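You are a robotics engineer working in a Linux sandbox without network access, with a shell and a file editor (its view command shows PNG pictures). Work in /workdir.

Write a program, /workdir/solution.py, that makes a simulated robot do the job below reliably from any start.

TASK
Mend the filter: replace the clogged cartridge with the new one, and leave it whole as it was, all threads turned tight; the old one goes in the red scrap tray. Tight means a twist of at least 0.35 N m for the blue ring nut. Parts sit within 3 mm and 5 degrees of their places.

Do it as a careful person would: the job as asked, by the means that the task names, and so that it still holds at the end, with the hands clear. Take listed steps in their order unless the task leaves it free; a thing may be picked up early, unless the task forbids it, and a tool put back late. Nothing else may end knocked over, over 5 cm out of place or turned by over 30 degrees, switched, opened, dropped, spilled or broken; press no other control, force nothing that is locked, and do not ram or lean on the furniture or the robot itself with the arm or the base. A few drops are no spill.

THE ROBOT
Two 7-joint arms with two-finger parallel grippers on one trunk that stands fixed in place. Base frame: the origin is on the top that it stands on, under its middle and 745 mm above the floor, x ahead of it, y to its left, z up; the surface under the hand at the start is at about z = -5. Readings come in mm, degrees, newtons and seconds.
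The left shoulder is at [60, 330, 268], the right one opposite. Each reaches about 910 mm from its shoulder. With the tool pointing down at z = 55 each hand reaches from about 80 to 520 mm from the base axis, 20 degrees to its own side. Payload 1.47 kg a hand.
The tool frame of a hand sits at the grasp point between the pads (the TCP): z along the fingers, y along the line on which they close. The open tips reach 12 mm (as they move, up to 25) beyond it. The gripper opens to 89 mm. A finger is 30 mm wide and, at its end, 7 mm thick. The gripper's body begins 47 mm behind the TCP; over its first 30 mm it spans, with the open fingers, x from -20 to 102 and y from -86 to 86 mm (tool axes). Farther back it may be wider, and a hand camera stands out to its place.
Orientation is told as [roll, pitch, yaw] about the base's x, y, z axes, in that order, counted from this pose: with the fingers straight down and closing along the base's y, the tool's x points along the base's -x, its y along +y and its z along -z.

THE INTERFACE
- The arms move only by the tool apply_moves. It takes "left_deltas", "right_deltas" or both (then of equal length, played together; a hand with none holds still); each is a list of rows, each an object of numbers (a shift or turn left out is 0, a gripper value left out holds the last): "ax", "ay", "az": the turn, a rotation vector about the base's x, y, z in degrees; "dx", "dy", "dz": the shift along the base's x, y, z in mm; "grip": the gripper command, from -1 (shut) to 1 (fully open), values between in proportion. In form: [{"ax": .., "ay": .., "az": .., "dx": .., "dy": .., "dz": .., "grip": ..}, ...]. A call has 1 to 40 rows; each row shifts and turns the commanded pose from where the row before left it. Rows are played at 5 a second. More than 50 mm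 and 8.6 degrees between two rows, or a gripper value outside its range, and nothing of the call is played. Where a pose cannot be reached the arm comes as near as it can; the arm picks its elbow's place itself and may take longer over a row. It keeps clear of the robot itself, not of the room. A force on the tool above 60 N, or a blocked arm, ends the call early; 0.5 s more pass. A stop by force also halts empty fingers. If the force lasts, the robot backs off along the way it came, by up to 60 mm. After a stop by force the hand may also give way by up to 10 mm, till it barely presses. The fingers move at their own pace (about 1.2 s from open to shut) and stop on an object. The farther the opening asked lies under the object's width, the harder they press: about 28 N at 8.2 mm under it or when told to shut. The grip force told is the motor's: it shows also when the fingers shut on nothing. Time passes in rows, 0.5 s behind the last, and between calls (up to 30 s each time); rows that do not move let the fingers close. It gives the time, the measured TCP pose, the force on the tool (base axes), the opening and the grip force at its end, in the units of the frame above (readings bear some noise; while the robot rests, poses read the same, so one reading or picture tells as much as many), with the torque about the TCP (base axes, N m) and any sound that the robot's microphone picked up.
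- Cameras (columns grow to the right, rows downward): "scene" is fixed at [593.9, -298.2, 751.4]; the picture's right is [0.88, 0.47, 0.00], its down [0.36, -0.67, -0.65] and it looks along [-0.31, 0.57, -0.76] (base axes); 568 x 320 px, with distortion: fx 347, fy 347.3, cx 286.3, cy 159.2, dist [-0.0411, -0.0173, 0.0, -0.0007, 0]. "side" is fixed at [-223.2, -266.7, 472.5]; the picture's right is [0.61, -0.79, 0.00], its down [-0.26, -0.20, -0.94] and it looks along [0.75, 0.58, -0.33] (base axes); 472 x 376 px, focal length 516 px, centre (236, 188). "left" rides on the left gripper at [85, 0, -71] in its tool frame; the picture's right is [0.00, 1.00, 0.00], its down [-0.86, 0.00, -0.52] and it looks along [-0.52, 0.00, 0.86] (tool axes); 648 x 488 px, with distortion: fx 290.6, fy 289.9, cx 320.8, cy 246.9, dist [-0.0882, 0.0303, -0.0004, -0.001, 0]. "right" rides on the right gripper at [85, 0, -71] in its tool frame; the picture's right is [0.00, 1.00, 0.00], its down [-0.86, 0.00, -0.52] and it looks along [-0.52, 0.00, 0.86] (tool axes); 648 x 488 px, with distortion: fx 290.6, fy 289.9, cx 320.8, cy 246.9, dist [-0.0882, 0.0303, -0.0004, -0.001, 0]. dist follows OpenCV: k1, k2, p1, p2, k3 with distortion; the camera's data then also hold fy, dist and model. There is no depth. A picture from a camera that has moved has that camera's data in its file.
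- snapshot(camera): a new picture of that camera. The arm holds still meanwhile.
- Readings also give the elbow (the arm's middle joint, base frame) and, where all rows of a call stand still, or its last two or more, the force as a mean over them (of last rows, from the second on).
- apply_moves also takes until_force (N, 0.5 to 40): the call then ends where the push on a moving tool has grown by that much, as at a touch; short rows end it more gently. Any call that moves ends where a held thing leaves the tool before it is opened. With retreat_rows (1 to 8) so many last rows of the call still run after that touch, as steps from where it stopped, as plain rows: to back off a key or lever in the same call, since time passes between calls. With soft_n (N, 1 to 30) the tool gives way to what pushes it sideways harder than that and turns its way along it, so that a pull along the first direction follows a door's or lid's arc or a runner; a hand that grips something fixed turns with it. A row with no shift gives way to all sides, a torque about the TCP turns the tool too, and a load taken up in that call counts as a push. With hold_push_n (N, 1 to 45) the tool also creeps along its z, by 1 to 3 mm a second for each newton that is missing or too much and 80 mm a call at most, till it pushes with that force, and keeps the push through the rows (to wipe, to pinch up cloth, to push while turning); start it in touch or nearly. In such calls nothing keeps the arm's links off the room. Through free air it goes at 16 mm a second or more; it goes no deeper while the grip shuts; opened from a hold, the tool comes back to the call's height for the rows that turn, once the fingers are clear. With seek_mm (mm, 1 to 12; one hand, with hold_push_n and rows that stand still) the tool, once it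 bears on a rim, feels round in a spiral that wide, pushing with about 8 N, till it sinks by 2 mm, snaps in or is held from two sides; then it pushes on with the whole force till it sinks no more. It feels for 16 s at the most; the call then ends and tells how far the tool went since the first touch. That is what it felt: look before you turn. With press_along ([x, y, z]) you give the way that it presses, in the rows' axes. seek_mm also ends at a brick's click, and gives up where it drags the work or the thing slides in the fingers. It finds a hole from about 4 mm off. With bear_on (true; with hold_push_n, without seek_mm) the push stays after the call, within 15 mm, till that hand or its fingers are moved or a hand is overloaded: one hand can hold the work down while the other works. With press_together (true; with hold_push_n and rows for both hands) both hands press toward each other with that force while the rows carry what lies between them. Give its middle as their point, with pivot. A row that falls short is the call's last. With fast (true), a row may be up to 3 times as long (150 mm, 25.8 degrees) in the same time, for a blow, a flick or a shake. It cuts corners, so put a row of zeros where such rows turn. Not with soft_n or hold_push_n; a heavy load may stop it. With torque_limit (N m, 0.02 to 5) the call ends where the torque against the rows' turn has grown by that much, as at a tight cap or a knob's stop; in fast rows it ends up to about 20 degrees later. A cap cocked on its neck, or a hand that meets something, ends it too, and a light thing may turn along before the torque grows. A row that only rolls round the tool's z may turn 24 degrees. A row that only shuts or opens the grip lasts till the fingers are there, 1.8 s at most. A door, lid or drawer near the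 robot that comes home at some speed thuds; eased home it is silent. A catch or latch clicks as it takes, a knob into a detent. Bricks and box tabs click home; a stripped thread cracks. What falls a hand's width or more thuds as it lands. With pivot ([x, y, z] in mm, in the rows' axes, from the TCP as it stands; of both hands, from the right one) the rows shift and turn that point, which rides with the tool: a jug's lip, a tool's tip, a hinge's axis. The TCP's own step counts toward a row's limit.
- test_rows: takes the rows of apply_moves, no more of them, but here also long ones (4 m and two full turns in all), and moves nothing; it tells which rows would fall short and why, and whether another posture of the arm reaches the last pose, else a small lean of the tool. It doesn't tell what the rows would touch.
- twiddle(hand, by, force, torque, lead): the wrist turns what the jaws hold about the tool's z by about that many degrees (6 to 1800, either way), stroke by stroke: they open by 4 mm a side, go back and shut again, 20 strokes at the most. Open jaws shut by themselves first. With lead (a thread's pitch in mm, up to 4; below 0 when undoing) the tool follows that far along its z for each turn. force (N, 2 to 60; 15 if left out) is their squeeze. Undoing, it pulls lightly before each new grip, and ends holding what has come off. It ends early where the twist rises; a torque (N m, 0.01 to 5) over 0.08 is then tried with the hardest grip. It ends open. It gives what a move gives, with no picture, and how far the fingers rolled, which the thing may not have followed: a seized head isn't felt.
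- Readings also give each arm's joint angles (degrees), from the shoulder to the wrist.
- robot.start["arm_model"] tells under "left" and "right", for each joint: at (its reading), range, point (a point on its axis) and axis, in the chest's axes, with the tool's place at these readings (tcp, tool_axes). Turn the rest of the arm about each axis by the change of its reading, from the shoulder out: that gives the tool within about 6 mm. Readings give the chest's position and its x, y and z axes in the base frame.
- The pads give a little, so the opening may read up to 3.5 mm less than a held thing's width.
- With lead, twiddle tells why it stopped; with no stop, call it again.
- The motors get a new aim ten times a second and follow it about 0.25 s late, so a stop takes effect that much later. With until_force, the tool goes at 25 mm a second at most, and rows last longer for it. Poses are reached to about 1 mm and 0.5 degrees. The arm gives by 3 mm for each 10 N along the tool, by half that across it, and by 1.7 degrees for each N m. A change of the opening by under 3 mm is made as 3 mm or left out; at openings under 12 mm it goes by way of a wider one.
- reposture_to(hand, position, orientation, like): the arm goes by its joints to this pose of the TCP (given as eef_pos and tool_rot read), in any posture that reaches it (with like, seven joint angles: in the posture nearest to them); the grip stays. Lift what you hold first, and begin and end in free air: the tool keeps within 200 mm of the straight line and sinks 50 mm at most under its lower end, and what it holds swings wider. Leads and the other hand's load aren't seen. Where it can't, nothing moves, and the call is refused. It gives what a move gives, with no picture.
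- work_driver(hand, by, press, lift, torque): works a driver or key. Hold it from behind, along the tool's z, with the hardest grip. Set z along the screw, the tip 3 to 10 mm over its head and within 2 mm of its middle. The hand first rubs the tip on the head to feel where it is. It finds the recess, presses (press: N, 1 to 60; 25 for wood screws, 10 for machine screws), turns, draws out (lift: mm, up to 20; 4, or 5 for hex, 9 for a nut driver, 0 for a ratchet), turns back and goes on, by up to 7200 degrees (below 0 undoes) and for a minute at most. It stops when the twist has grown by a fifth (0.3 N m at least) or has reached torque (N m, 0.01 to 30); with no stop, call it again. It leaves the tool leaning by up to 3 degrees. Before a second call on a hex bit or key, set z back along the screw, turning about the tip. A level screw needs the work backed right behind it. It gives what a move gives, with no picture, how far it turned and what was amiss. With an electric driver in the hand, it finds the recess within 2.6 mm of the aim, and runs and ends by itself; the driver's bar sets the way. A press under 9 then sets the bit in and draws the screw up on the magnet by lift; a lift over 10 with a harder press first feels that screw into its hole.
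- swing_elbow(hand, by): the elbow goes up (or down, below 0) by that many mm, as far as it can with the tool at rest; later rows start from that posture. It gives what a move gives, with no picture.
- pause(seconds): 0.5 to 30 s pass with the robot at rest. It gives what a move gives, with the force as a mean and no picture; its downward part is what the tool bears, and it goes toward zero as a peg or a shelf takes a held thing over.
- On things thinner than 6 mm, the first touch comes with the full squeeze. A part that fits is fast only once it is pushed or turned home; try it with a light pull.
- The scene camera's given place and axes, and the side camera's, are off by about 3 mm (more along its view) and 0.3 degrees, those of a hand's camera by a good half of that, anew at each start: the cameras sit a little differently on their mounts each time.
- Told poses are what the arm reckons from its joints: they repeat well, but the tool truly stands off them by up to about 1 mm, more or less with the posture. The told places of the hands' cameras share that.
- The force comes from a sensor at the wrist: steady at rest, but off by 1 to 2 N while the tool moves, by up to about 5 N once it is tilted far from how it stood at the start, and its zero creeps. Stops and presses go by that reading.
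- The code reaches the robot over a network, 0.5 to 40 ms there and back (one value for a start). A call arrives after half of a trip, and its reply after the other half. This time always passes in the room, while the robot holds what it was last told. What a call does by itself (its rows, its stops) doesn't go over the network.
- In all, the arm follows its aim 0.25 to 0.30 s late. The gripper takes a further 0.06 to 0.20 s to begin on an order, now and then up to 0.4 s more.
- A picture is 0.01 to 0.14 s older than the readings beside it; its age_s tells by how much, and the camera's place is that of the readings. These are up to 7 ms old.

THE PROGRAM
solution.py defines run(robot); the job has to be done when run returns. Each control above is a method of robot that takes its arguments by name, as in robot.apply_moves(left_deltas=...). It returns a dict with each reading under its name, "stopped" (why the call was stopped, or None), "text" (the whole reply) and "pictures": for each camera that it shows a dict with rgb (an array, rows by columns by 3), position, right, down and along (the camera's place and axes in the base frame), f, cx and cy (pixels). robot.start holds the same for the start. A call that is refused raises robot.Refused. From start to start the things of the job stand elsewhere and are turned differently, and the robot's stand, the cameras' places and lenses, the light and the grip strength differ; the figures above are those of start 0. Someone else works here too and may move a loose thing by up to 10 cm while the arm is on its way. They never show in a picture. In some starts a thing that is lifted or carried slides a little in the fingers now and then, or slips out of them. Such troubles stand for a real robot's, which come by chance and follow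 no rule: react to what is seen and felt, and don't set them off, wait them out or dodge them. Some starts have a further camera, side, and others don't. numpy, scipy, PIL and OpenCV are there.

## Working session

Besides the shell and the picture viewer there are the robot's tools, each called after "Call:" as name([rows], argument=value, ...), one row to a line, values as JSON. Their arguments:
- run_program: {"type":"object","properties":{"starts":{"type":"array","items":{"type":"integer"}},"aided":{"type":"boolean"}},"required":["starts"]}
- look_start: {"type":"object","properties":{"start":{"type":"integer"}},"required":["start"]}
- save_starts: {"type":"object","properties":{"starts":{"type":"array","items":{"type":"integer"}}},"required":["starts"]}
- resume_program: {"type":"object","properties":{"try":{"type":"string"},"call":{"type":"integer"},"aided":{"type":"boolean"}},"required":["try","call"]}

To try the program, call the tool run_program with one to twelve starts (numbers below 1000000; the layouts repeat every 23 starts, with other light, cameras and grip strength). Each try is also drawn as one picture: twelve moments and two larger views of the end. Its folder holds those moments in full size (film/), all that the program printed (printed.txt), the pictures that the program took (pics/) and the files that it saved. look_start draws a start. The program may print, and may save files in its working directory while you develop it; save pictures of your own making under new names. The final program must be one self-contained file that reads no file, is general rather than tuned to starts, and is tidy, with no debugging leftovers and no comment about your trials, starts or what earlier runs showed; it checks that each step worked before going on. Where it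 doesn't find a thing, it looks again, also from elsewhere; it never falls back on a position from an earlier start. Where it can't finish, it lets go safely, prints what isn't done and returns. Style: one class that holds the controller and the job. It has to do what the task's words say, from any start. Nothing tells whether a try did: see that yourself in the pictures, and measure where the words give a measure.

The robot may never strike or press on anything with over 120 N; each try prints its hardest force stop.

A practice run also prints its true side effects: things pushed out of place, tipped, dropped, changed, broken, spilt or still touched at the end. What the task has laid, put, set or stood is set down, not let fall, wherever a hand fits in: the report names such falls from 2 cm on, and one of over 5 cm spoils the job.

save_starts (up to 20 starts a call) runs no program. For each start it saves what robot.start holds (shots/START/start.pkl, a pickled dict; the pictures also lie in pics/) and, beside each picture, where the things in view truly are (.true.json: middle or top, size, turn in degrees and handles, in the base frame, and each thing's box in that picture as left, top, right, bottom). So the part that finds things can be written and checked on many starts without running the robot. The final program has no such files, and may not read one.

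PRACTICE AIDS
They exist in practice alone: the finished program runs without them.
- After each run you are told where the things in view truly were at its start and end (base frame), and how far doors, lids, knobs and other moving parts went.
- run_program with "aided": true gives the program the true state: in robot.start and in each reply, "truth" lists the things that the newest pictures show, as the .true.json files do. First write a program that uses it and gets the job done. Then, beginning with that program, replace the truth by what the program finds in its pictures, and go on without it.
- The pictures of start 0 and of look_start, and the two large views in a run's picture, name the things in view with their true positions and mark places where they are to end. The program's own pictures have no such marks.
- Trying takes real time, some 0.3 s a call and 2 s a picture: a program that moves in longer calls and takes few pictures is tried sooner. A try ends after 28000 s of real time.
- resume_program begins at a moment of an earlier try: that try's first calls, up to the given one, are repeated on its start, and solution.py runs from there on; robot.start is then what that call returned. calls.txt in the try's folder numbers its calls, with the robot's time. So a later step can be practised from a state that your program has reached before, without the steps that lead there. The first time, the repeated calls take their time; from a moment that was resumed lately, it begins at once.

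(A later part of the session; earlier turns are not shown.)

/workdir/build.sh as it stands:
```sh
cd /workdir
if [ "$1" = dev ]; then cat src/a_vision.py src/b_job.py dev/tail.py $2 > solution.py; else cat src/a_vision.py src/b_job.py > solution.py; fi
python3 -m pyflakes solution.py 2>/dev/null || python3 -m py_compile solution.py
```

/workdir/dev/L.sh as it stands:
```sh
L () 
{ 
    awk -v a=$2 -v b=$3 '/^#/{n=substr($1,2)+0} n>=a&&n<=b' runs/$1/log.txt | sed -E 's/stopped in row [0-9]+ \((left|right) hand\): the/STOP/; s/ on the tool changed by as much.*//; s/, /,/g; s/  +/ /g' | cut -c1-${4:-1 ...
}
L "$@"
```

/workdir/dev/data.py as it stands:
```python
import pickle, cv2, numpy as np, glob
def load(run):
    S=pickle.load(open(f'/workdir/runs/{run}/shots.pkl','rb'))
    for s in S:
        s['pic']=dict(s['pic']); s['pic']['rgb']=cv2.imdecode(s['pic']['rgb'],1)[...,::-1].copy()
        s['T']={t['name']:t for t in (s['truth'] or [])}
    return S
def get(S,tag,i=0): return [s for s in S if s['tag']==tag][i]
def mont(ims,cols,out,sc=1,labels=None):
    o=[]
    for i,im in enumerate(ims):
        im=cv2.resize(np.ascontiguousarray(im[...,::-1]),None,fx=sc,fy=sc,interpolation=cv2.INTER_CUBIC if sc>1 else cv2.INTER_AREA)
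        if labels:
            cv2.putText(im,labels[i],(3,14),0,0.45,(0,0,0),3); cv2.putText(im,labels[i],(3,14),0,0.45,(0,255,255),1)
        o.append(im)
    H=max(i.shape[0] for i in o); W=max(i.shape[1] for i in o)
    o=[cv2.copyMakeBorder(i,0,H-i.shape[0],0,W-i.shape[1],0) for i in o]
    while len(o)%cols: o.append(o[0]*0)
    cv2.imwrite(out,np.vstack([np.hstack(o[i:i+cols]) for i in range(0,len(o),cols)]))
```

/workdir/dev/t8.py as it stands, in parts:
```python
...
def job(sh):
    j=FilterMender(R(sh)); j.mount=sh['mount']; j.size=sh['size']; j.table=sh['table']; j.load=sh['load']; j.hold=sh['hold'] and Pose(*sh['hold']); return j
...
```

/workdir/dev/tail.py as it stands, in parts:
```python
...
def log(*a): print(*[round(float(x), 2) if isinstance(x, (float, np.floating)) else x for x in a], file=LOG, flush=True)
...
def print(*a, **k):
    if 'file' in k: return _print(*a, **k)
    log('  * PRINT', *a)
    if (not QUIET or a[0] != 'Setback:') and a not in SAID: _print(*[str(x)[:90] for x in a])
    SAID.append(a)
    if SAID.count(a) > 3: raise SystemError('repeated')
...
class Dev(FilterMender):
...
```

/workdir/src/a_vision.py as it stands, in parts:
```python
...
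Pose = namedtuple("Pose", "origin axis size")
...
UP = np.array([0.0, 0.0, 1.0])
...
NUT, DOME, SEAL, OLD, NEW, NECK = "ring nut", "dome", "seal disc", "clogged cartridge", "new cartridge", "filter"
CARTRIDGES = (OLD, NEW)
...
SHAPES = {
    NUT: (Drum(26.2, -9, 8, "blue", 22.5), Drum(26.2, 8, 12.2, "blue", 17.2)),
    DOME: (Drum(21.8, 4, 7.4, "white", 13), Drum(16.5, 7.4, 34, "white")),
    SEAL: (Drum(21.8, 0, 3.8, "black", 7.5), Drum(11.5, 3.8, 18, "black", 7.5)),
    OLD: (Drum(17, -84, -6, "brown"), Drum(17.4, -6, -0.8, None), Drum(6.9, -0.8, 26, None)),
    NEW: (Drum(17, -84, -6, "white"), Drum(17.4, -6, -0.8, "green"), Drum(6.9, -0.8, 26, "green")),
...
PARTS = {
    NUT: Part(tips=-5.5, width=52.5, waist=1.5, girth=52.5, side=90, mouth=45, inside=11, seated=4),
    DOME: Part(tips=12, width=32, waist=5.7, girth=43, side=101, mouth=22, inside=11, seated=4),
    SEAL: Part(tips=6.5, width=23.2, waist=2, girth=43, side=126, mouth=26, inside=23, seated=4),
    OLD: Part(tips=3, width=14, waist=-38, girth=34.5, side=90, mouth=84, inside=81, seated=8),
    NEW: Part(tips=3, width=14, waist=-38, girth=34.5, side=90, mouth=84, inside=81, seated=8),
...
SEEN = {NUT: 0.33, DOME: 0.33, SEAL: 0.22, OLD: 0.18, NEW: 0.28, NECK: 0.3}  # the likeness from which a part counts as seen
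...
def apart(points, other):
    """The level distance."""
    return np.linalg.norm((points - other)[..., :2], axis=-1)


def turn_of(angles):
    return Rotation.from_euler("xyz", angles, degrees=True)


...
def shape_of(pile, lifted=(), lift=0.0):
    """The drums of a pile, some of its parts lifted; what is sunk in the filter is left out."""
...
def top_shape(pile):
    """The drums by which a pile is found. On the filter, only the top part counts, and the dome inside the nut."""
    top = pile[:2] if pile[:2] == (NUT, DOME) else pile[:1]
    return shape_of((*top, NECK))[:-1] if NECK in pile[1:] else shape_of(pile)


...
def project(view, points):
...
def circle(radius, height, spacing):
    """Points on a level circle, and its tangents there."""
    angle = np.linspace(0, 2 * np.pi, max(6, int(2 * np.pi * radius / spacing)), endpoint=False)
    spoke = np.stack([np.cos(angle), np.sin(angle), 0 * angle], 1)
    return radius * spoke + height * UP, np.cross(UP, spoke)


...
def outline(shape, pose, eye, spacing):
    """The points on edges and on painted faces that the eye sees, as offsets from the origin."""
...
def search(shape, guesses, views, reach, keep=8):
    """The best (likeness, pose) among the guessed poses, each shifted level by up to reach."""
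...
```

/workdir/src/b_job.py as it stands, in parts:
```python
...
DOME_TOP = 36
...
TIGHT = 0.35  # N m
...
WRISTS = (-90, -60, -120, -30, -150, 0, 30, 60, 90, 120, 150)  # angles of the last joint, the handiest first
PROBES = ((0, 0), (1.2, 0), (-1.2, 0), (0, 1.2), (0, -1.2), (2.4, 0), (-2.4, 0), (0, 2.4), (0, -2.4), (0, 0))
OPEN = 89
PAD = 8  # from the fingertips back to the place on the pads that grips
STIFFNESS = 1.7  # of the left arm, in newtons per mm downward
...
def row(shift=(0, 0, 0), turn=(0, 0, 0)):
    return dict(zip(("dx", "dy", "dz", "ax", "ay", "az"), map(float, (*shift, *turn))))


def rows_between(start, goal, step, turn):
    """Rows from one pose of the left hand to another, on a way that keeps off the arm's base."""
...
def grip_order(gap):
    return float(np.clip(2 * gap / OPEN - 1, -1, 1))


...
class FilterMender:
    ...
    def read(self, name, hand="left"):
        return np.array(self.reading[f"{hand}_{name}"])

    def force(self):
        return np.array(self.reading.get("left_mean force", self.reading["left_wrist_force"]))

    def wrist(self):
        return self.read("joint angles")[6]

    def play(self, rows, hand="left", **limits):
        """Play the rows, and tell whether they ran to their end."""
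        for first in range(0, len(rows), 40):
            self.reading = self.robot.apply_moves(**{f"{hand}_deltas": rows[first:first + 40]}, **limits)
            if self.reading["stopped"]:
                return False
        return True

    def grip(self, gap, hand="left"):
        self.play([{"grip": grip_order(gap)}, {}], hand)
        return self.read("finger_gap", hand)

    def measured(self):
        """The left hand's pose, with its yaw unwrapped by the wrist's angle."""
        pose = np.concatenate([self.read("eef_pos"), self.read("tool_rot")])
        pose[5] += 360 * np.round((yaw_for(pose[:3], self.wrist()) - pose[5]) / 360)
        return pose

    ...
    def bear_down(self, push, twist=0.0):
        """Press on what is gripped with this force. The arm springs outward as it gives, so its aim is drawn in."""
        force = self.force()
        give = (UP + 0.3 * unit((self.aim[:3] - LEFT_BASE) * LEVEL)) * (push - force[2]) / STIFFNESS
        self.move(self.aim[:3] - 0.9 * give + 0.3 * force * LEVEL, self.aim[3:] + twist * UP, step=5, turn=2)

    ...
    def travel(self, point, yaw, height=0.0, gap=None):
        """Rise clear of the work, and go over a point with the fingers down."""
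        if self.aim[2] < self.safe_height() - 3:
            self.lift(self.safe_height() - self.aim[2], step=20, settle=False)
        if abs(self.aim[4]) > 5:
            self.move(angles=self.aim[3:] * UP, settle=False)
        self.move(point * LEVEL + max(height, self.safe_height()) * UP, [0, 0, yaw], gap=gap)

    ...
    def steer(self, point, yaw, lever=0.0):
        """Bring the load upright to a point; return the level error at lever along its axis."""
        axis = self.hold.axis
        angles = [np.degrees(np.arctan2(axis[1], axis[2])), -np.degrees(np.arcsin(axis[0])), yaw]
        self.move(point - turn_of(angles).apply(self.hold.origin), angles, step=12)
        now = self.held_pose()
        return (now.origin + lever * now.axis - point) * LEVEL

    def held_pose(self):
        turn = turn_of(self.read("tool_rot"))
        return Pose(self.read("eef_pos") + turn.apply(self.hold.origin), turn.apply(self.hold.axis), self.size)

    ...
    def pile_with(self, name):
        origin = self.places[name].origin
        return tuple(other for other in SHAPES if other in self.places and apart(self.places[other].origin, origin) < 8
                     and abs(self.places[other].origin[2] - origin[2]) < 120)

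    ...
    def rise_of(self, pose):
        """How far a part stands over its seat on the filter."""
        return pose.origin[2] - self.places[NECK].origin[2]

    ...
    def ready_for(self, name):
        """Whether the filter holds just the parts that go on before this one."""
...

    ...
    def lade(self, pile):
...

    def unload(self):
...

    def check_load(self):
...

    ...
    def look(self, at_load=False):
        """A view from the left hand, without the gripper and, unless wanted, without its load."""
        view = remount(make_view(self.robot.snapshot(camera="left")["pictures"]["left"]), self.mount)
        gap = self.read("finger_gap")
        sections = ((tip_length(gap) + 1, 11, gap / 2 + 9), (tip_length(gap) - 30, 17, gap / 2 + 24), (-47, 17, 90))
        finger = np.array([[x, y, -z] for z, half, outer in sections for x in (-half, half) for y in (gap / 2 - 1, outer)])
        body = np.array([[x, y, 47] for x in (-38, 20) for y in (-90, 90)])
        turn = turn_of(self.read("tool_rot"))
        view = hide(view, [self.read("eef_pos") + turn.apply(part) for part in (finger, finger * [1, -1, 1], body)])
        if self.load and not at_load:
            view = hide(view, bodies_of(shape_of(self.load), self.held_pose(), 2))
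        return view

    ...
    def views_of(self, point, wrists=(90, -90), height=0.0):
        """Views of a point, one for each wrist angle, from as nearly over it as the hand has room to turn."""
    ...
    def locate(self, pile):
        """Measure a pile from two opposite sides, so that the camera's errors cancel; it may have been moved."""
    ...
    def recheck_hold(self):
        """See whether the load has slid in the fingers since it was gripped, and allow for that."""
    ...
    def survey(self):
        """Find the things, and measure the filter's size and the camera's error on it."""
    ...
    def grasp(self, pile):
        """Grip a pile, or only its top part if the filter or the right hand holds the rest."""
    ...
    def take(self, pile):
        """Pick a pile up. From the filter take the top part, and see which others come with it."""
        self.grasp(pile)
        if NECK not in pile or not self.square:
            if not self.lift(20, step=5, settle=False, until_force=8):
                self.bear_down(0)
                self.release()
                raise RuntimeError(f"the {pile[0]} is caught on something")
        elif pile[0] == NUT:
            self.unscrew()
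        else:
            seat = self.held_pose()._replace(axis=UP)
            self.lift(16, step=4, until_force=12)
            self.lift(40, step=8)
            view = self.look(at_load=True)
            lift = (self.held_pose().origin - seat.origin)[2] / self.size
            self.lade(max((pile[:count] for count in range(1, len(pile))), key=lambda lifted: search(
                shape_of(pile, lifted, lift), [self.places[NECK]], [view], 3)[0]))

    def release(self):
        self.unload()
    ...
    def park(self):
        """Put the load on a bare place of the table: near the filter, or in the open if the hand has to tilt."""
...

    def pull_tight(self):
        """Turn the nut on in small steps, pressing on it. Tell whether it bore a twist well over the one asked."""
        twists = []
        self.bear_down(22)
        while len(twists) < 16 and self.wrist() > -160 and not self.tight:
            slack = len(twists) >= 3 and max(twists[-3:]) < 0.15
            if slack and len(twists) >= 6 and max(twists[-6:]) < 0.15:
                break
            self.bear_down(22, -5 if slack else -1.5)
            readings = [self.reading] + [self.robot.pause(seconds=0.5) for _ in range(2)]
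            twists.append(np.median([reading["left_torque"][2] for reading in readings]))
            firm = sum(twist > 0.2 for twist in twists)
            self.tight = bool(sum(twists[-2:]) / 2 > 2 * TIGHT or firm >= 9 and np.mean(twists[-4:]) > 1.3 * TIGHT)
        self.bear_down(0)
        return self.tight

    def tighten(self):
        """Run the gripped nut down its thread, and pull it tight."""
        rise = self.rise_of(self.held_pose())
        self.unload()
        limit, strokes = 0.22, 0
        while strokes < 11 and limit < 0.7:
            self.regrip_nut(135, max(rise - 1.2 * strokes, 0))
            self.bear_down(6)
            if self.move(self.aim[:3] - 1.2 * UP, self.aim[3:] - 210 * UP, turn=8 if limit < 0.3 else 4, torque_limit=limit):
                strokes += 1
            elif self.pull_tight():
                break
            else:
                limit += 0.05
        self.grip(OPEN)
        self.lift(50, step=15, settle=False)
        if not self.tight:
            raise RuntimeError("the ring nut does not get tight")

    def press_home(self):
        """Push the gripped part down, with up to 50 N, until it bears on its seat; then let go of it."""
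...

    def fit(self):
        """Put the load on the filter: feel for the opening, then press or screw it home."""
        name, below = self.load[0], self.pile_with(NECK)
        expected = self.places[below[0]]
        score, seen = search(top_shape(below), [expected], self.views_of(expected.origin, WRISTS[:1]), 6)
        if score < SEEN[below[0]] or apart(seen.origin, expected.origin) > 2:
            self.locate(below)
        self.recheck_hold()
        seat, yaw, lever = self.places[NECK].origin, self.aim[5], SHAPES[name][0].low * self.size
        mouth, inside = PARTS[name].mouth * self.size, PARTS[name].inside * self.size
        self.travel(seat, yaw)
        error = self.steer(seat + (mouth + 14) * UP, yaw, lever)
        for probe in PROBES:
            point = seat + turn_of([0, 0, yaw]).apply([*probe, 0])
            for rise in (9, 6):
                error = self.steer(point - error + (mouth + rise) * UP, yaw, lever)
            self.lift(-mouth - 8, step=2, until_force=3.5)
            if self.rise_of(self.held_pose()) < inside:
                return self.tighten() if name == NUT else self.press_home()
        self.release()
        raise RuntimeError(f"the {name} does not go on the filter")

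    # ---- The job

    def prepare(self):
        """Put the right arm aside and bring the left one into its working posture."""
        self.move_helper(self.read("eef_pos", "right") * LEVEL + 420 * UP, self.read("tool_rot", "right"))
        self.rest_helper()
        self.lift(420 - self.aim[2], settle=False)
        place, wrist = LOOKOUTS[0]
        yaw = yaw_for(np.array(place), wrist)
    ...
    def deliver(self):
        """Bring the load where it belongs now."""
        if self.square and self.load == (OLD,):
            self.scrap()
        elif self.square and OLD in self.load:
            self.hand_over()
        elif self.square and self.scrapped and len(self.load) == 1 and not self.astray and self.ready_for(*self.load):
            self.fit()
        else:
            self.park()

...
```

```bash
cd /workdir && bash dev/L.sh 018_start31 214 270 110 | grep -E "fit/lift|release|grasp/grip|true|ease" | sed 's/deliver.fit.//; s/j3.*//' ; cat > dev/v1.py <<'E'
# overlay of places on shots: v1.py run out n1 n2 ... (crop around filter)
exec(open('dev/t8.py').read().split("if __name__")[0])
def draw(im,shape,pose,v,k,off,col=(255,255,0)):
    for p in project(v,pose.origin+outline(shape,pose,v.position,2.5).edge):
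        cv2.circle(im,tuple(np.round((p-off+.5)*k).astype(int).tolist()),1,col,-1)
if __name__=='__main__':
    S=load(sys.argv[1]); ims=[]; lab=[]
    for s in S:
        if str(s['n']) in sys.argv[2:]:
            j=job(s); j.places={k:Pose(*v) for k,v in s['places'].items()}; v=j.look()
            pile=j.pile_with(NECK); p=j.places[pile[0]]; c=project(v,p.origin).astype(int); off=np.clip(c-70,0,[508,348]); k=3
            im=cv2.resize(s['pic']['rgb'][off[1]:off[1]+140,off[0]:off[0]+140],None,fx=k,fy=k,interpolation=cv2.INTER_CUBIC)
            draw(im,top_shape(pile),p,v,k,off); ims.append(im); lab.append(str(s['n']))
    mont(ims,3,'v.png',1,lab)
E
python3 - <<'E'
import sys; sys.path.insert(0,'/workdir/dev')
from data import *
for s in load('018_start31'):
    if 200<s['n']<275: print(s['n'],s['tag'],[(k[:5],s['T'][k]['centre'],s['T'][k]['tilt']) for k in ('new cartridge','limescale filter','black seal disc') if k in s['T']])
E
```

```text
#224 assemble/take/grasp/ease l t390 [223.8,68.0,31.8] [-0.2,-0.2,32.4] F [0.3,-0.1,-0.4] T 0.01 gap 41.3 
#225 assemble/take/grasp/ease l t391 [224.9,69.3,27.9] [-0.2,-0.2,32.4] F [0.4,-0.0,-0.3] T 0.02 gap 41.3 
#226 assemble/take/grasp/grip l t393 [224.9,69.3,27.9] [-0.2,-0.2,32.4] F [0.3,-0.1,-0.1] T 0.02 gap 22.8 
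 true black seal disc [443,228,172,191,-92,0]
#236 lift l t406 [434.1,199.6,170.4] [-0.1,0.0,70.8] F [-0.4,-0.2,0.1] T 0.02 gap 22.8 
#239 lift l t410 [434.0,200.1,170.8] [0.2,-0.4,70.8] F [-0.7,0.2,0.3] T 0.02 gap 22.8 
#242 lift l t414 [432.9,198.8,168.8] [0.1,-0.4,70.8] F [0.1,0.4,-0.7] T 0.02 gap 22.8 
#245 lift l t418 [432.8,199.9,170.0] [0.0,-0.2,70.8] F [-0.2,-2.0,0.3] T 0.02 gap 22.8 
#248 lift l t422 [434.3,199.5,170.7] [0.0,-0.3,70.8] F [-0.3,0.3,0.2] T 0.01 gap 22.8 
#251 lift l t426 [434.6,201.8,171.5] [0.0,-0.3,70.8] F [0.2,0.3,0.1] T 0.01 gap 22.8 
#254 lift l t430 [433.0,197.2,170.0] [0.1,-0.3,70.8] F [0.3,0.4,0.0] T 0.01 gap 22.8 
#257 lift l t434 [431.5,201.2,171.3] [0.0,-0.3,70.8] F [0.1,-0.5,0.1] T 0.01 gap 22.8 
#260 lift l t438 [435.7,198.2,171.5] [0.0,-0.3,70.8] F [0.1,0.2,0.1] T 0.01 gap 22.8 
#263 lift l t442 [433.2,199.4,169.4] [0.0,-0.3,70.8] F [-0.3,0.2,-0.1] T 0.01 gap 22.8 
 * release ('seal disc',) [432.93 198.62 138.66] [-0. -0. 1.] sag 141.14
#264 release/release/grip l t444 [433.2,199.4,169.4] [0.0,-0.3,70.8] F [0.2,0.3,-0.2] T 0.01 gap 4
#265 release/release/lift l t445 [432.8,200.0,215.1] [0.0,-0.3,70.8] F [-0.1,-0.2,-0.6] T 0.01 gap
 true black seal disc [433,198,115,133,-89,0]
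212 assemble/locate/views_of [('new c', [433.0, 198.0, 87.0], 1), ('limes', [433.0, 198.0, 56.0], 0), ('black', [224.0, 69.0, 6.0], 0)]
215 assemble/locate/views_of [('new c', [433.0, 198.0, 87.0], 1), ('limes', [433.0, 198.0, 56.0], 0)]
217 assemble/take/grasp/locate/views_of [('new c', [433.0, 198.0, 87.0], 1), ('limes', [433.0, 198.0, 56.0], 0), ('black', [224.0, 69.0, 6.0], 0)]
220 assemble/take/grasp/locate/views_of [('new c', [433.0, 198.0, 87.0], 1), ('limes', [433.0, 198.0, 56.0], 0), ('black', [224.0, 69.0, 6.0], 0)]
230 deliver/fit/views_of [('new c', [433.0, 198.0, 87.0], 1), ('limes', [433.0, 198.0, 56.0], 0), ('black', [443.0, 228.0, 182.0], 0)]
231 deliver/fit/recheck_hold/recheck_hold [('new c', [433.0, 198.0, 87.0], 1), ('limes', [433.0, 198.0, 56.0], 0), ('black', [443.0, 228.0, 182.0], 0)]
267 assemble/locate/views_of [('new c', [433.0, 198.0, 86.0], 1), ('limes', [433.0, 198.0, 56.0], 0), ('black', [433.0, 198.0, 124.0], 0)]
270 assemble/locate/views_of [('new c', [433.0, 198.0, 86.0], 1), ('limes', [433.0, 198.0, 56.0], 0), ('black', [433.0, 198.0, 124.0], 0)]
272 assemble/take/grasp/locate/views_of [('new c', [433.0, 198.0, 86.0], 1), ('limes', [433.0, 198.0, 56.0], 0), ('black', [433.0, 198.0, 124.0], 0)]
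```

```bash
cd /workdir && grep -E "tighten" runs/018_start31/log.txt | grep -vE "pull_tight l|regrip_nut(/roll)? l" | sed -E 's/deliver.fit.tighten.tighten//; s/, /,/g; s/j357 [-0-9]+ [-0-9]+//; s/stopped.*/STOP/; s/ l t[0-9]+//; s/.pull_tight.bear_down/P/; s/.regrip_nut.grip/G/' | cut -c1-110 | awk 'NR>14' | head -60
```

```text
#344 G [432.8,196.8,132.6] [0.3,-0.2,-79.8] F [1.0,-1.3,0.2] T 0.01 gap 51.4  121
#345 /bear_down [432.8,196.8,132.6] [0.3,-0.2,-79.8] F [0.6,-0.9,5.3] T -0.01 gap 51.4  121
#346  [433.2,198.7,131.2] [0.2,-0.1,70.6] F [-0.1,2.2,4.2] T 0.04 gap 51.4  -87
#347 G [433.2,198.7,131.2] [0.2,-0.1,70.5] F [-0.0,-0.1,-0.3] T 0.02 gap 66.1  -87
#350 G [432.7,198.5,131.4] [0.1,0.0,-79.9] F [-0.2,0.1,-0.1] T 0.0 gap 52.1  121
#351 /bear_down [432.7,198.5,131.4] [0.2,0.0,-79.9] F [-1.2,1.8,5.4] T 0.02 gap 52.1  121
#352  [432.5,197.3,130.3] [0.3,0.2,70.2] F [-0.5,-1.2,4.1] T 0.05 gap 51.4  -88
#353 G [432.5,197.3,130.3] [0.3,0.2,70.2] F [0.3,-0.2,0.0] T 0.01 gap 66.1  -88
#356 G [432.7,197.6,131.8] [0.3,0.0,-79.7] F [2.2,0.5,-0.1] T -0.01 gap 51.4  121
#357 /bear_down [432.7,197.7,131.8] [0.3,-0.1,-79.7] F [1.0,0.1,5.0] T -0.02 gap 51.4  121
#358  [432.2,198.1,131.2] [0.3,0.1,-148.5] F [-0.7,1.8,2.1] T -0.07 gap 51.4  52 STOP
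#359 P [432.1,198.1,131.1] [0.4,0.3,-148.1] F [-1.4,2.0,17.6] T -0.13 gap 51.4  52
#360 P [432.4,198.2,129.6] [0.7,0.2,-149.1] F [-0.9,-0.4,18.3] T 0.31 gap 52.1  51
#363 P [432.2,198.3,126.0] [1.1,0.3,-150.4] F [1.3,-0.5,15.5] T 0.29 gap 52.5  49
#366 P [432.2,198.2,125.5] [1.0,0.5,-151.6] F [0.9,-0.9,19.9] T 0.51 gap 52.5  48
#369 P [432.2,197.9,123.2] [0.7,0.6,-153.3] F [2.2,-1.2,18.6] T 0.44 gap 52.5  47
#372 P [432.1,198.3,121.7] [1.0,0.6,-155.0] F [2.2,-1.0,18.2] T 0.36 gap 52.8  45
#375 P [431.8,197.9,118.9] [0.8,1.0,-156.5] F [2.5,-0.9,17.0] T 0.32 gap 52.8  44
#378 P [431.9,198.2,116.5] [0.6,0.6,-158.1] F [0.4,-1.4,17.4] T 0.2 gap 52.8  42
#381 P [431.7,198.1,114.0] [0.7,0.9,-159.6] F [2.5,-1.0,17.5] T 0.28 gap 53.2  41
#384 P [431.5,198.0,111.3] [0.9,0.8,-161.3] F [1.5,0.9,18.0] T 0.18 gap 53.2  39
#387 P [431.5,198.0,109.2] [0.6,0.8,-162.7] F [1.4,-1.7,16.6] T 0.22 gap 53.2  38
#390 P [431.3,197.8,106.1] [0.9,0.7,-164.2] F [3.6,-1.3,16.3] T 0.13 gap 53.2  36
#393 P [431.1,197.7,104.1] [0.6,0.8,-165.7] F [-0.6,-1.4,19.4] T 0.23 gap 52.8  34
#396 P [431.0,197.7,103.8] [0.5,0.7,-166.6] F [-0.3,-0.8,22.4] T 0.53 gap 52.8  34
#399 P [430.6,197.5,103.6] [0.5,0.7,-168.3] F [-1.0,0.3,21.6] T 0.5 gap 52.8  32
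#402 P [429.8,197.1,103.5] [0.5,1.0,-170.0] F [-0.1,-0.9,20.6] T 0.16 gap 52.8  30
#405 P [430.0,196.8,103.5] [0.4,0.9,-171.4] F [-3.1,-1.1,23.4] T 0.29 gap 52.8  29
#408 P [429.5,196.7,103.7] [0.4,0.5,-172.2] F [4.9,-0.4,1.1] T -0.12 gap 52.8  28
#409 G [428.1,196.8,104.2] [0.3,-0.1,-172.2] F [3.0,-1.0,1.8] T -0.01 gap 66.5  28
#412 G [430.8,197.1,130.9] [0.3,-0.1,-52.1] F [1.6,1.9,-0.1] T 0.05 gap 53.2  148
#413 /bear_down [430.8,197.2,130.9] [0.3,-0.3,-52.1] F [-0.7,1.2,6.5] T 0.05 gap 53.2  148
#414  [430.7,197.3,130.0] [0.5,0.0,-53.8] F [0.6,-0.6,-0.6] T -0.2 gap 52.1  147 STOP
#415 P [430.7,197.2,128.3] [0.6,-0.7,-53.5] F [-1.7,1.5,15.5] T -0.17 gap 52.1  147
#416 P [430.8,197.0,125.1] [0.5,-0.9,-54.5] F [0.5,0.0,15.6] T 0.07 gap 51.4  146
#419 P [430.6,197.2,124.2] [0.6,-1.2,-56.0] F [0.7,-0.4,19.1] T 0.23 gap 52.1  144
#422 P [430.7,197.6,120.2] [0.7,-1.0,-57.0] F [2.2,-0.2,15.3] T 0.26 gap 51.4  143
#425 P [430.5,197.7,118.1] [0.7,-1.1,-58.7] F [1.6,-0.6,17.8] T 0.31 gap 52.1  141
#428 P [430.3,198.0,114.7] [0.8,-0.8,-60.1] F [3.2,-0.7,15.3] T 0.27 gap 52.1  140
#431 P [430.2,198.4,112.0] [0.7,-1.2,-61.6] F [1.6,0.2,16.8] T 0.34 gap 52.1  138
#434 P [430.2,198.8,109.1] [0.8,-0.9,-63.1] F [2.3,-0.6,16.1] T 0.36 gap 52.5  137
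#437 P [430.2,199.0,105.4] [1.0,-0.8,-64.7] F [3.8,1.3,16.3] T 0.24 gap 52.8  135
#440 P [430.0,198.9,104.0] [1.1,-1.0,-66.0] F [-0.2,-0.6,19.0] T 0.5 gap 52.8  134
#443 P [430.1,198.9,103.8] [1.2,-1.0,-67.0] F [0.7,0.2,22.3] T 0.55 gap 52.8  133
#446 P [430.1,198.9,103.7] [1.1,-0.9,-68.3] F [0.7,0.1,20.6] T 0.68 gap 52.8  132
#449 P [430.2,198.7,103.6] [1.2,-1.0,-69.7] F [1.0,-0.3,22.6] T 0.54 gap 52.8  130
#452 P [430.0,199.0,103.9] [0.6,-0.4,-71.1] F [3.4,-2.1,2.4] T 0.15 gap 52.8  129
#453 /grip [429.3,199.3,104.2] [0.6,-0.3,-71.1] F [3.6,-1.8,2.7] T 0.02 gap 88.5  129
#454 /lift [427.0,199.9,152.0] [0.7,-0.4,-71.1] F [0.7,0.0,-0.7] T 0.02 gap 88.5  129
```

```bash
cd /workdir && ls runs/018_start31 runs/018_start31/film | head -30; python3 - <<'E'
import cv2
a=cv2.imread('start0/pics/000_scene.png'); b=cv2.imread('start0/pics/000_right.png'); print(a.shape,b.shape)
import sys; sys.path.insert(0,'dev')
from data import *
S=load('018_start31'); print([(s['n'],s['tag']) for s in S[:3]])
mont([S[0]['pic']['rgb']],1,'v.png',1.3)
E
```

```text
runs/018_start31:
calls.txt
film
film.png
log.txt
pics
printed.txt
shots.pkl
solution.py

runs/018_start31/film:
00_0s.png
01_28s.png
02_70s.png
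03_96s.png
04_131s.png
05_188s.png
06_239s.png
07_335s.png
08_415s.png
09_516s.png
10_705s.png
11_746s.png
(320, 568, 3) (488, 648, 3)
[(6, 'survey/lookouts'), (8, 'survey/views_of'), (11, 'survey/views_of')]
```

View /workdir/v.png

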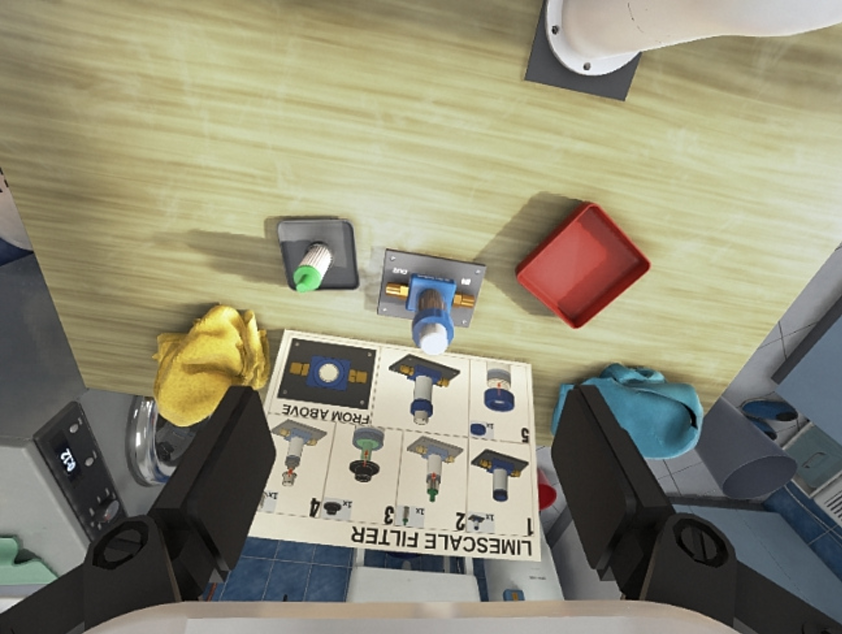

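```bash
cd /workdir && python3 - <<'E'
p='src/b_job.py'; s=open(p).read()
s=s.replace('''PROBES = ((0, 0), (1.2, 0), (-1.2, 0), (0, 1.2), (0, -1.2), (2.4, 0), (-2.4, 0), (0, 2.4), (0, -2.4), (0, 0))''',
'''PROBES = ((0, 0), (2.2, 0), (-2.2, 0), (0, 2.2), (0, -2.2), (4.4, 0), (-4.4, 0))  # where to feel for an opening''')
s=s.replace('''        else:
            seat = self.held_pose()._replace(axis=UP)
            self.lift(16, step=4, until_force=12)
            self.lift(40, step=8)
            view = self.look(at_load=True)
            lift = (self.held_pose().origin - seat.origin)[2] / self.size
            self.lade(max((pile[:count] for count in range(1, len(pile))), key=lambda lifted: search(
                shape_of(pile, lifted, lift), [self.places[NECK]], [view], 3)[0]))
''','''        else:
            self.lift_off()

    def lift_off(self):
        """Lift the load off the filter, and see which other parts come with it."""
        pile = self.load + self.pile_with(NECK)
        self.lift(16, step=4, until_force=12)
        self.lift(max(56 - self.rise_of(self.held_pose()), 1), step=8)
        view, lift = self.look(at_load=True), self.rise_of(self.held_pose()) / self.size
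        self.lade(max((pile[:count] for count in range(len(self.load), len(pile))), key=lambda lifted: search(
            shape_of(pile, lifted, lift), [self.places[NECK]], [view], 3)[0]))
''')
s=s.replace('''"""Pick a pile up. From the filter take the top part, and see which others come with it."""''','''"""Pick a pile up; from the filter, its top part."""''')
old=s[s.index('    def fit(self):'):s.index('    # ---- The job')]
new='''    def stir(self):
        """Bear lightly on the load and move it in a small circle, so that it slips into an opening close by."""
        ring = circle(3, -4, 2.2)[0]
        path = np.vstack([0 * UP, -4 * UP, ring, ring[0], -4 * UP])
        through = self.play([row(shift) for shift in np.diff(path, axis=0)])
        self.aim = np.array([*(self.aim[:3] + path[-1]), *self.aim[3:]]) if through else self.measured()
        self.check_load()

    def fit(self):
        """Put the load on the filter: feel for the opening, then press or screw it home."""
        name, below = self.load[-1], self.pile_with(NECK)
        expected = self.places[below[0]]
        score, seen = search(top_shape(below), [expected], self.views_of(expected.origin, WRISTS[:1]), 6)
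        if score < SEEN[below[0]] or apart(seen.origin, expected.origin) > 2:
            self.locate(below)
        self.recheck_hold()
        seat, yaw, lever = self.places[NECK].origin, self.aim[5], SHAPES[name][0].low * self.size
        mouth, inside = PARTS[name].mouth * self.size, PARTS[name].inside * self.size
        self.travel(seat, yaw)
        error = self.steer(seat + (mouth + 14) * UP, yaw, lever)
        for probe in PROBES:
            point = seat + turn_of([0, 0, yaw]).apply([*probe, 0])
            for rise in (9, 6):
                error = self.steer(point - error + (mouth + rise) * UP, yaw, lever)
            self.lift(-mouth - 8, step=2, until_force=3.5)
            if self.rise_of(self.held_pose()) > inside and name not in CARTRIDGES:
                self.stir()
                self.lift(-self.rise_of(self.held_pose()) - 2, step=2, until_force=3.5)
            if self.rise_of(self.held_pose()) < inside:
                return self.tighten() if name == NUT else self.press_home()
        self.lift_off()
        self.park()
        raise RuntimeError(f"the {name} does not go on the filter")

'''
s=s.replace(old,new)
s=s.replace("self.scrapped and len(self.load) == 1 and not self.astray and self.ready_for(*self.load):","self.scrapped and not self.astray and self.ready_for(self.load[-1]):")
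open(p,'w').write(s)
p='src/a_vision.py'; s=open(p).read()
s=s.replace("mouth=26, inside=23,","mouth=26, inside=21.5,")
open(p,'w').write(s)
E
grep -h "\* press ('seal" runs/018*/log.txt; for k in 25 26 27 28 29 30 32; do grep -h -E "refine" runs/015_start$k/log.txt | head -1 | cut -c1-45; awk '/== load \(.seal disc.,\)/{n++} n==2' runs/015_start$k/log.txt | grep -E "stopped|insert|press" | head -3 | sed -E 's/, /,/g' | cut -c1-100; done
cat > dev/x2.py <<'E'

def mend(s):
    s.prepare(); s.survey(); s.grasp(s.pile_with(NECK)); s.unload()
    s.grip(70); s.lift(-40, step=2, until_force=5)
    for push in (22, 40):
        s.bear_down(push); s.bear_down(push); T = []
        for _ in range(6):
            s.bear_down(push, -2); T.append(s.reading['left_torque'][2])
        print(push, s.force(), T)
    s.lift(60)
Dev.mend = mend
E
./build.sh dev dev/x2.py
```

```text
  * press ('seal disc',) 20.82
   refine [443.18 110.81 123.47] 1.07 [ 0.64 
#196 fit l t342 [443.1,110.2,176.9] [-0.1,0.0,60.6] F [0.2,-0.3,0.5] T 0.0 gap 25.2 j7 -89 stopped i
#197 fit l t343 [444.1,109.6,177.1] [-0.1,0.0,60.6] F [-0.4,0.4,1.6] T 0.0 gap 25.2 j7 -89 stopped i
#198 fit l t345 [444.1,109.6,177.1] [-0.1,0.0,60.6] F [0.0,-0.1,0.8] T 0.0 gap 25.2 j7 -89 stopped i
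   refine [394.68  85.05 112.62] 0.97 [-2.31 
#204 fit l t358 [394.6,85.9,150.2] [0.0,-0.1,54.1] F [0.0,0.5,0.3] T 0.01 gap 22.6 j7 -94 stopped in
#205 fit l t359 [395.2,85.6,150.1] [-0.1,0.0,54.1] F [0.1,-0.1,-0.1] T 0.0 gap 22.6 j7 -94 stopped i
  * pressed 8 6.86
   refine [380.65  67.7  117.82] 0.99 [ 0.92 
#204 fit l t363 [380.2,69.5,148.9] [-0.1,-0.2,50.6] F [-0.9,0.3,4.4] T -0.01 gap 22.8 j7 -91 stopped
#228 fit l t398 [379.8,68.1,153.2] [-0.3,-0.1,50.5] F [-0.4,-0.3,0.5] T -0.01 gap 31.9 j7 -94 stoppe
#253 fit l t440 [380.8,68.3,140.8] [-0.6,-0.1,50.1] F [1.9,-0.3,-2.7] T -0.06 gap 51.3 j7 -93 stoppe
   refine [428.14  10.27 110.18] 0.98 [ 1.57 
#197 fit l t345 [427.8,9.7,161.1] [-0.2,-0.3,49.0] F [-0.6,0.1,-0.4] T 0.0 gap 22.4 j7 -52 stopped i
#199 fit l t349 [428.1,10.2,137.9] [-0.2,-0.3,49.0] F [-0.2,0.1,0.6] T 0.0 gap 22.4 j7 -52 stopped i
  * pressed 8 -4.37
   refine [421.95 214.46 116.46] 1.01 [-1.02 
#219 fit l t386 [422.2,214.1,166.7] [-0.1,-0.1,72.6] F [-0.3,0.1,-0.4] T 0.02 gap 23.8 j7 -89 stoppe
#221 fit l t389 [422.5,214.3,148.1] [-0.1,-0.1,72.6] F [-0.4,-0.3,0.1] T 0.02 gap 23.8 j7 -89 stoppe
  * pressed 8 0.52
   refine [358.11 201.92 117.65] 1.03 [ 0.26 
#206 fit l t372 [359.0,201.3,149.2] [-0.1,0.2,66.8] F [-0.1,1.1,3.7] T -0.01 gap 24.3 j7 -83 stopped
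#231 fit l t412 [359.3,201.9,153.3] [-0.1,0.2,66.7] F [-0.1,1.3,3.8] T -0.01 gap 33.9 j7 -80 stopped
#255 fit l t449 [357.8,201.5,140.0] [-0.3,0.0,66.6] F [-6.3,0.2,3.1] T 0.01 gap 55.7 j7 -87 stopped 
   refine [388.04  97.39 113.75] 1.01 [ 1.15 
#203 fit l t365 [389.0,96.5,144.6] [0.2,0.0,54.5] F [-0.9,0.4,4.3] T 0.02 gap 24.0 j7 -91 stopped in
#227 fit l t402 [389.6,95.7,150.7] [0.2,-0.3,54.5] F [0.1,-0.2,0.4] T 0.01 gap 33.6 j7 -93 stopped i
#252 fit l t444 [389.4,96.9,136.0] [0.1,0.1,54.7] F [1.0,-1.3,-5.9] T 0.01 gap 54.8 j7 -91 stopped i
```

Call:
run_program(starts=[31], aided=true)

```text
start 31: the program ran to its end; ended at 90 s after 56 calls; force stops 0; side effects: filter nut is still touched; picture: runs/019_start31/film.png
truly, at the start (base frame, mm): new cartridge middle [401.0, 31.0, 56.0], turned -81.0 degrees; white filter dome middle [433.0, 198.0, 135.0], turned -91.0 degrees; blue ring nut middle [433.0, 198.0, 116.0], turned -91.0 degrees; clogged cartridge middle [433.0, 198.0, 86.0], turned -91.0 degrees; filter scrap top [359.0, 411.0, 2.0], turned -121.0 degrees; red scrap tray middle [359.0, 411.0, 13.0], turned -121.0 degrees; spares tray middle [401.0, 31.0, 5.0], turned -81.0 degrees; limescale filter middle [433.0, 198.0, 56.0], turned -91.0 degrees; teal beach shorts middle [626.0, 614.0, 31.0], its own corners (two of the hem, then the upper outer ends) [[581.0, 626.0, -1.0], [587.0, 496.0, -1.0], [691.0, 494.0, 3.0], [721.0, 642.0, 0.0]], the middle of its top edge [645.0, 538.0, -1.0], 18% lying open; limescale filter leaflet middle [639.0, 184.0, 130.0], turned -91.0 degrees; yellow t-shirt middle [618.0, -146.0, 33.0], its own corners (two of the hem, then the upper outer ends) [[538.0, -140.0, -1.0], [614.0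, -124.0, -1.0], [632.0, -245.0, -1.0], [559.0, -72.0, 0.0]], the middle of its top edge [709.0, -201.0, -1.0], 17% lying open
truly, at the end (base frame, mm): new cartridge middle [401.0, 31.0, 56.0], turned -81.0 degrees; white filter dome middle [432.0, 199.0, 134.0], turned -114.0 degrees; blue ring nut middle [433.0, 199.0, 116.0], turned -91.0 degrees; clogged cartridge middle [432.0, 199.0, 86.0], turned -91.0 degrees; filter scrap top [359.0, 411.0, 2.0], turned -121.0 degrees; limescale filter middle [433.0, 199.0, 56.0], turned -91.0 degrees; limescale filter leaflet middle [639.0, 184.0, 130.0], turned -91.0 degrees; spares tray middle [401.0, 31.0, 5.0], turned -81.0 degrees; red scrap tray middle [359.0, 411.0, 13.0], turned -121.0 degrees; yellow t-shirt middle [618.0, -146.0, 33.0], its own corners (two of the hem, then the upper outer ends) [[538.0, -140.0, -1.0], [614.0, -124.0, -1.0], [632.0, -245.0, -1.0], [559.0, -72.0, 0.0]], the middle of its top edge [709.0, -201.0, -1.0], 17% lying open
22 [ 0.95 -0.38 21.15] [0.03, 0.1, 0.1, 0.1, 0.11, 0.11]
40 [-0.65  0.47 40.44] [0.17, 0.19, 0.19, 0.19, 0.17, 0.19]
```

```bash
cd /workdir && python3 - <<'E'
p='src/a_vision.py'; s=open(p).read()
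s=s.replace("mouth=26, inside=21.5,","mouth=26, inside=23.5,")
open(p,'w').write(s)
p='src/b_job.py'; s=open(p).read()
s=s.replace("if self.rise_of(self.held_pose()) > inside and name not in CARTRIDGES:","if self.rise_of(self.held_pose()) > inside - 2 and name not in CARTRIDGES:")
old=s[s.index('    def pull_tight(self):'):s.index('    def tighten(self):')]
new='''    def nut_twist(self):
        """The twist on the gripped nut. Where the pads have slid down it, the palm drags on the dome as well."""
        readings = [self.reading] + [self.robot.pause(seconds=0.5) for _ in range(2)]
        on_dome = self.read("eef_pos")[2] + PALM < self.places[NECK].origin[2] + DOME_TOP * self.size + 3
        return np.median([reading["left_torque"][2] for reading in readings]) - on_dome * PALM_DRAG * self.force()[2]

    def pull_tight(self):
        """Turn the nut on in small steps, pressing ever harder so that the filter stays put, until it is tight."""
        twists, firm = [], 0
        self.bear_down(22)
        while len(twists) < 22 and self.wrist() > -160 and not self.tight:
            slack = len(twists) >= 3 and max(twists[-3:]) < 0.15
            if slack and len(twists) >= 6 and max(twists[-6:]) < 0.15:
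                break
            self.bear_down(22 + firm, -5 if slack else -1.5)
            twists.append(self.nut_twist())
            firm += twists[-1] > 0.2
            self.tight = bool(sum(twists[-2:]) / 2 > TIGHT * np.interp(firm, (8, 18), (2, 1.15)))
        self.bear_down(0)
        return self.tight

'''
s=s.replace(old,new)
s=s.replace('''PAD = 8  #''','''PALM = 47  # from the grasp point back to the gripper's body
PALM_DRAG = 0.005  # N m for each newton with which it bears on the dome
PAD = 8  #''')
s=s.replace("(-47, 17, 90))","(-PALM, 17, 90))").replace("[[x, y, 47] for x in (-38, 20)","[[x, y, PALM] for x in (-38, 20)")
s=s.replace("self.lift(50, step=15, settle=False)\n        if not self.tight","self.lift(75, step=15, settle=False)\n        if not self.tight")
open(p,'w').write(s)
E
cat > dev/x3.py <<'E'

# drop injection: open the gripper in the middle of chosen carries
import random
class Dropper(Dev):
    plan = None
    def move(s, position=None, angles=None, **k):
        if s.plan is None:
            s.rnd = random.Random(str(s.robot.start['left_eef_pos']) + SALT); s.plan = s.rnd.random(); s.drops = {}
        far = position is not None and apart(np.array(position), s.aim[:3]) > 60
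        if far and s.load and not k.get('until_force') and s.drops.get(s.load, 0) < PER and s.rnd.random() < PROB.get(s.load[-1], 0):
            s.drops[s.load] = s.drops.get(s.load, 0) + 1
            goal = np.concatenate([position, s.aim[3:] if angles is None else angles])
            rows = rows_between(s.aim, goal, 30, 8); n = s.rnd.randrange(len(rows))
            rows = rows[:n + 3]; rows[n]['grip'] = grip_order(s.read('finger_gap') + 10)
            log('  * INJECT', s.load)
            s.play(rows + [{}] * 3); s.grip(0); s.aim = s.measured(); s.check_load()
        return super().move(position, angles, **k)
Dev = Dropper
SALT, PER, PROB = 'a', 1, {NUT: .3, DOME: .3, SEAL: .3, OLD: .4, NEW: .6}
QUIET = True
E
./build.sh dev dev/x3.py
```

```text
(no output)
```

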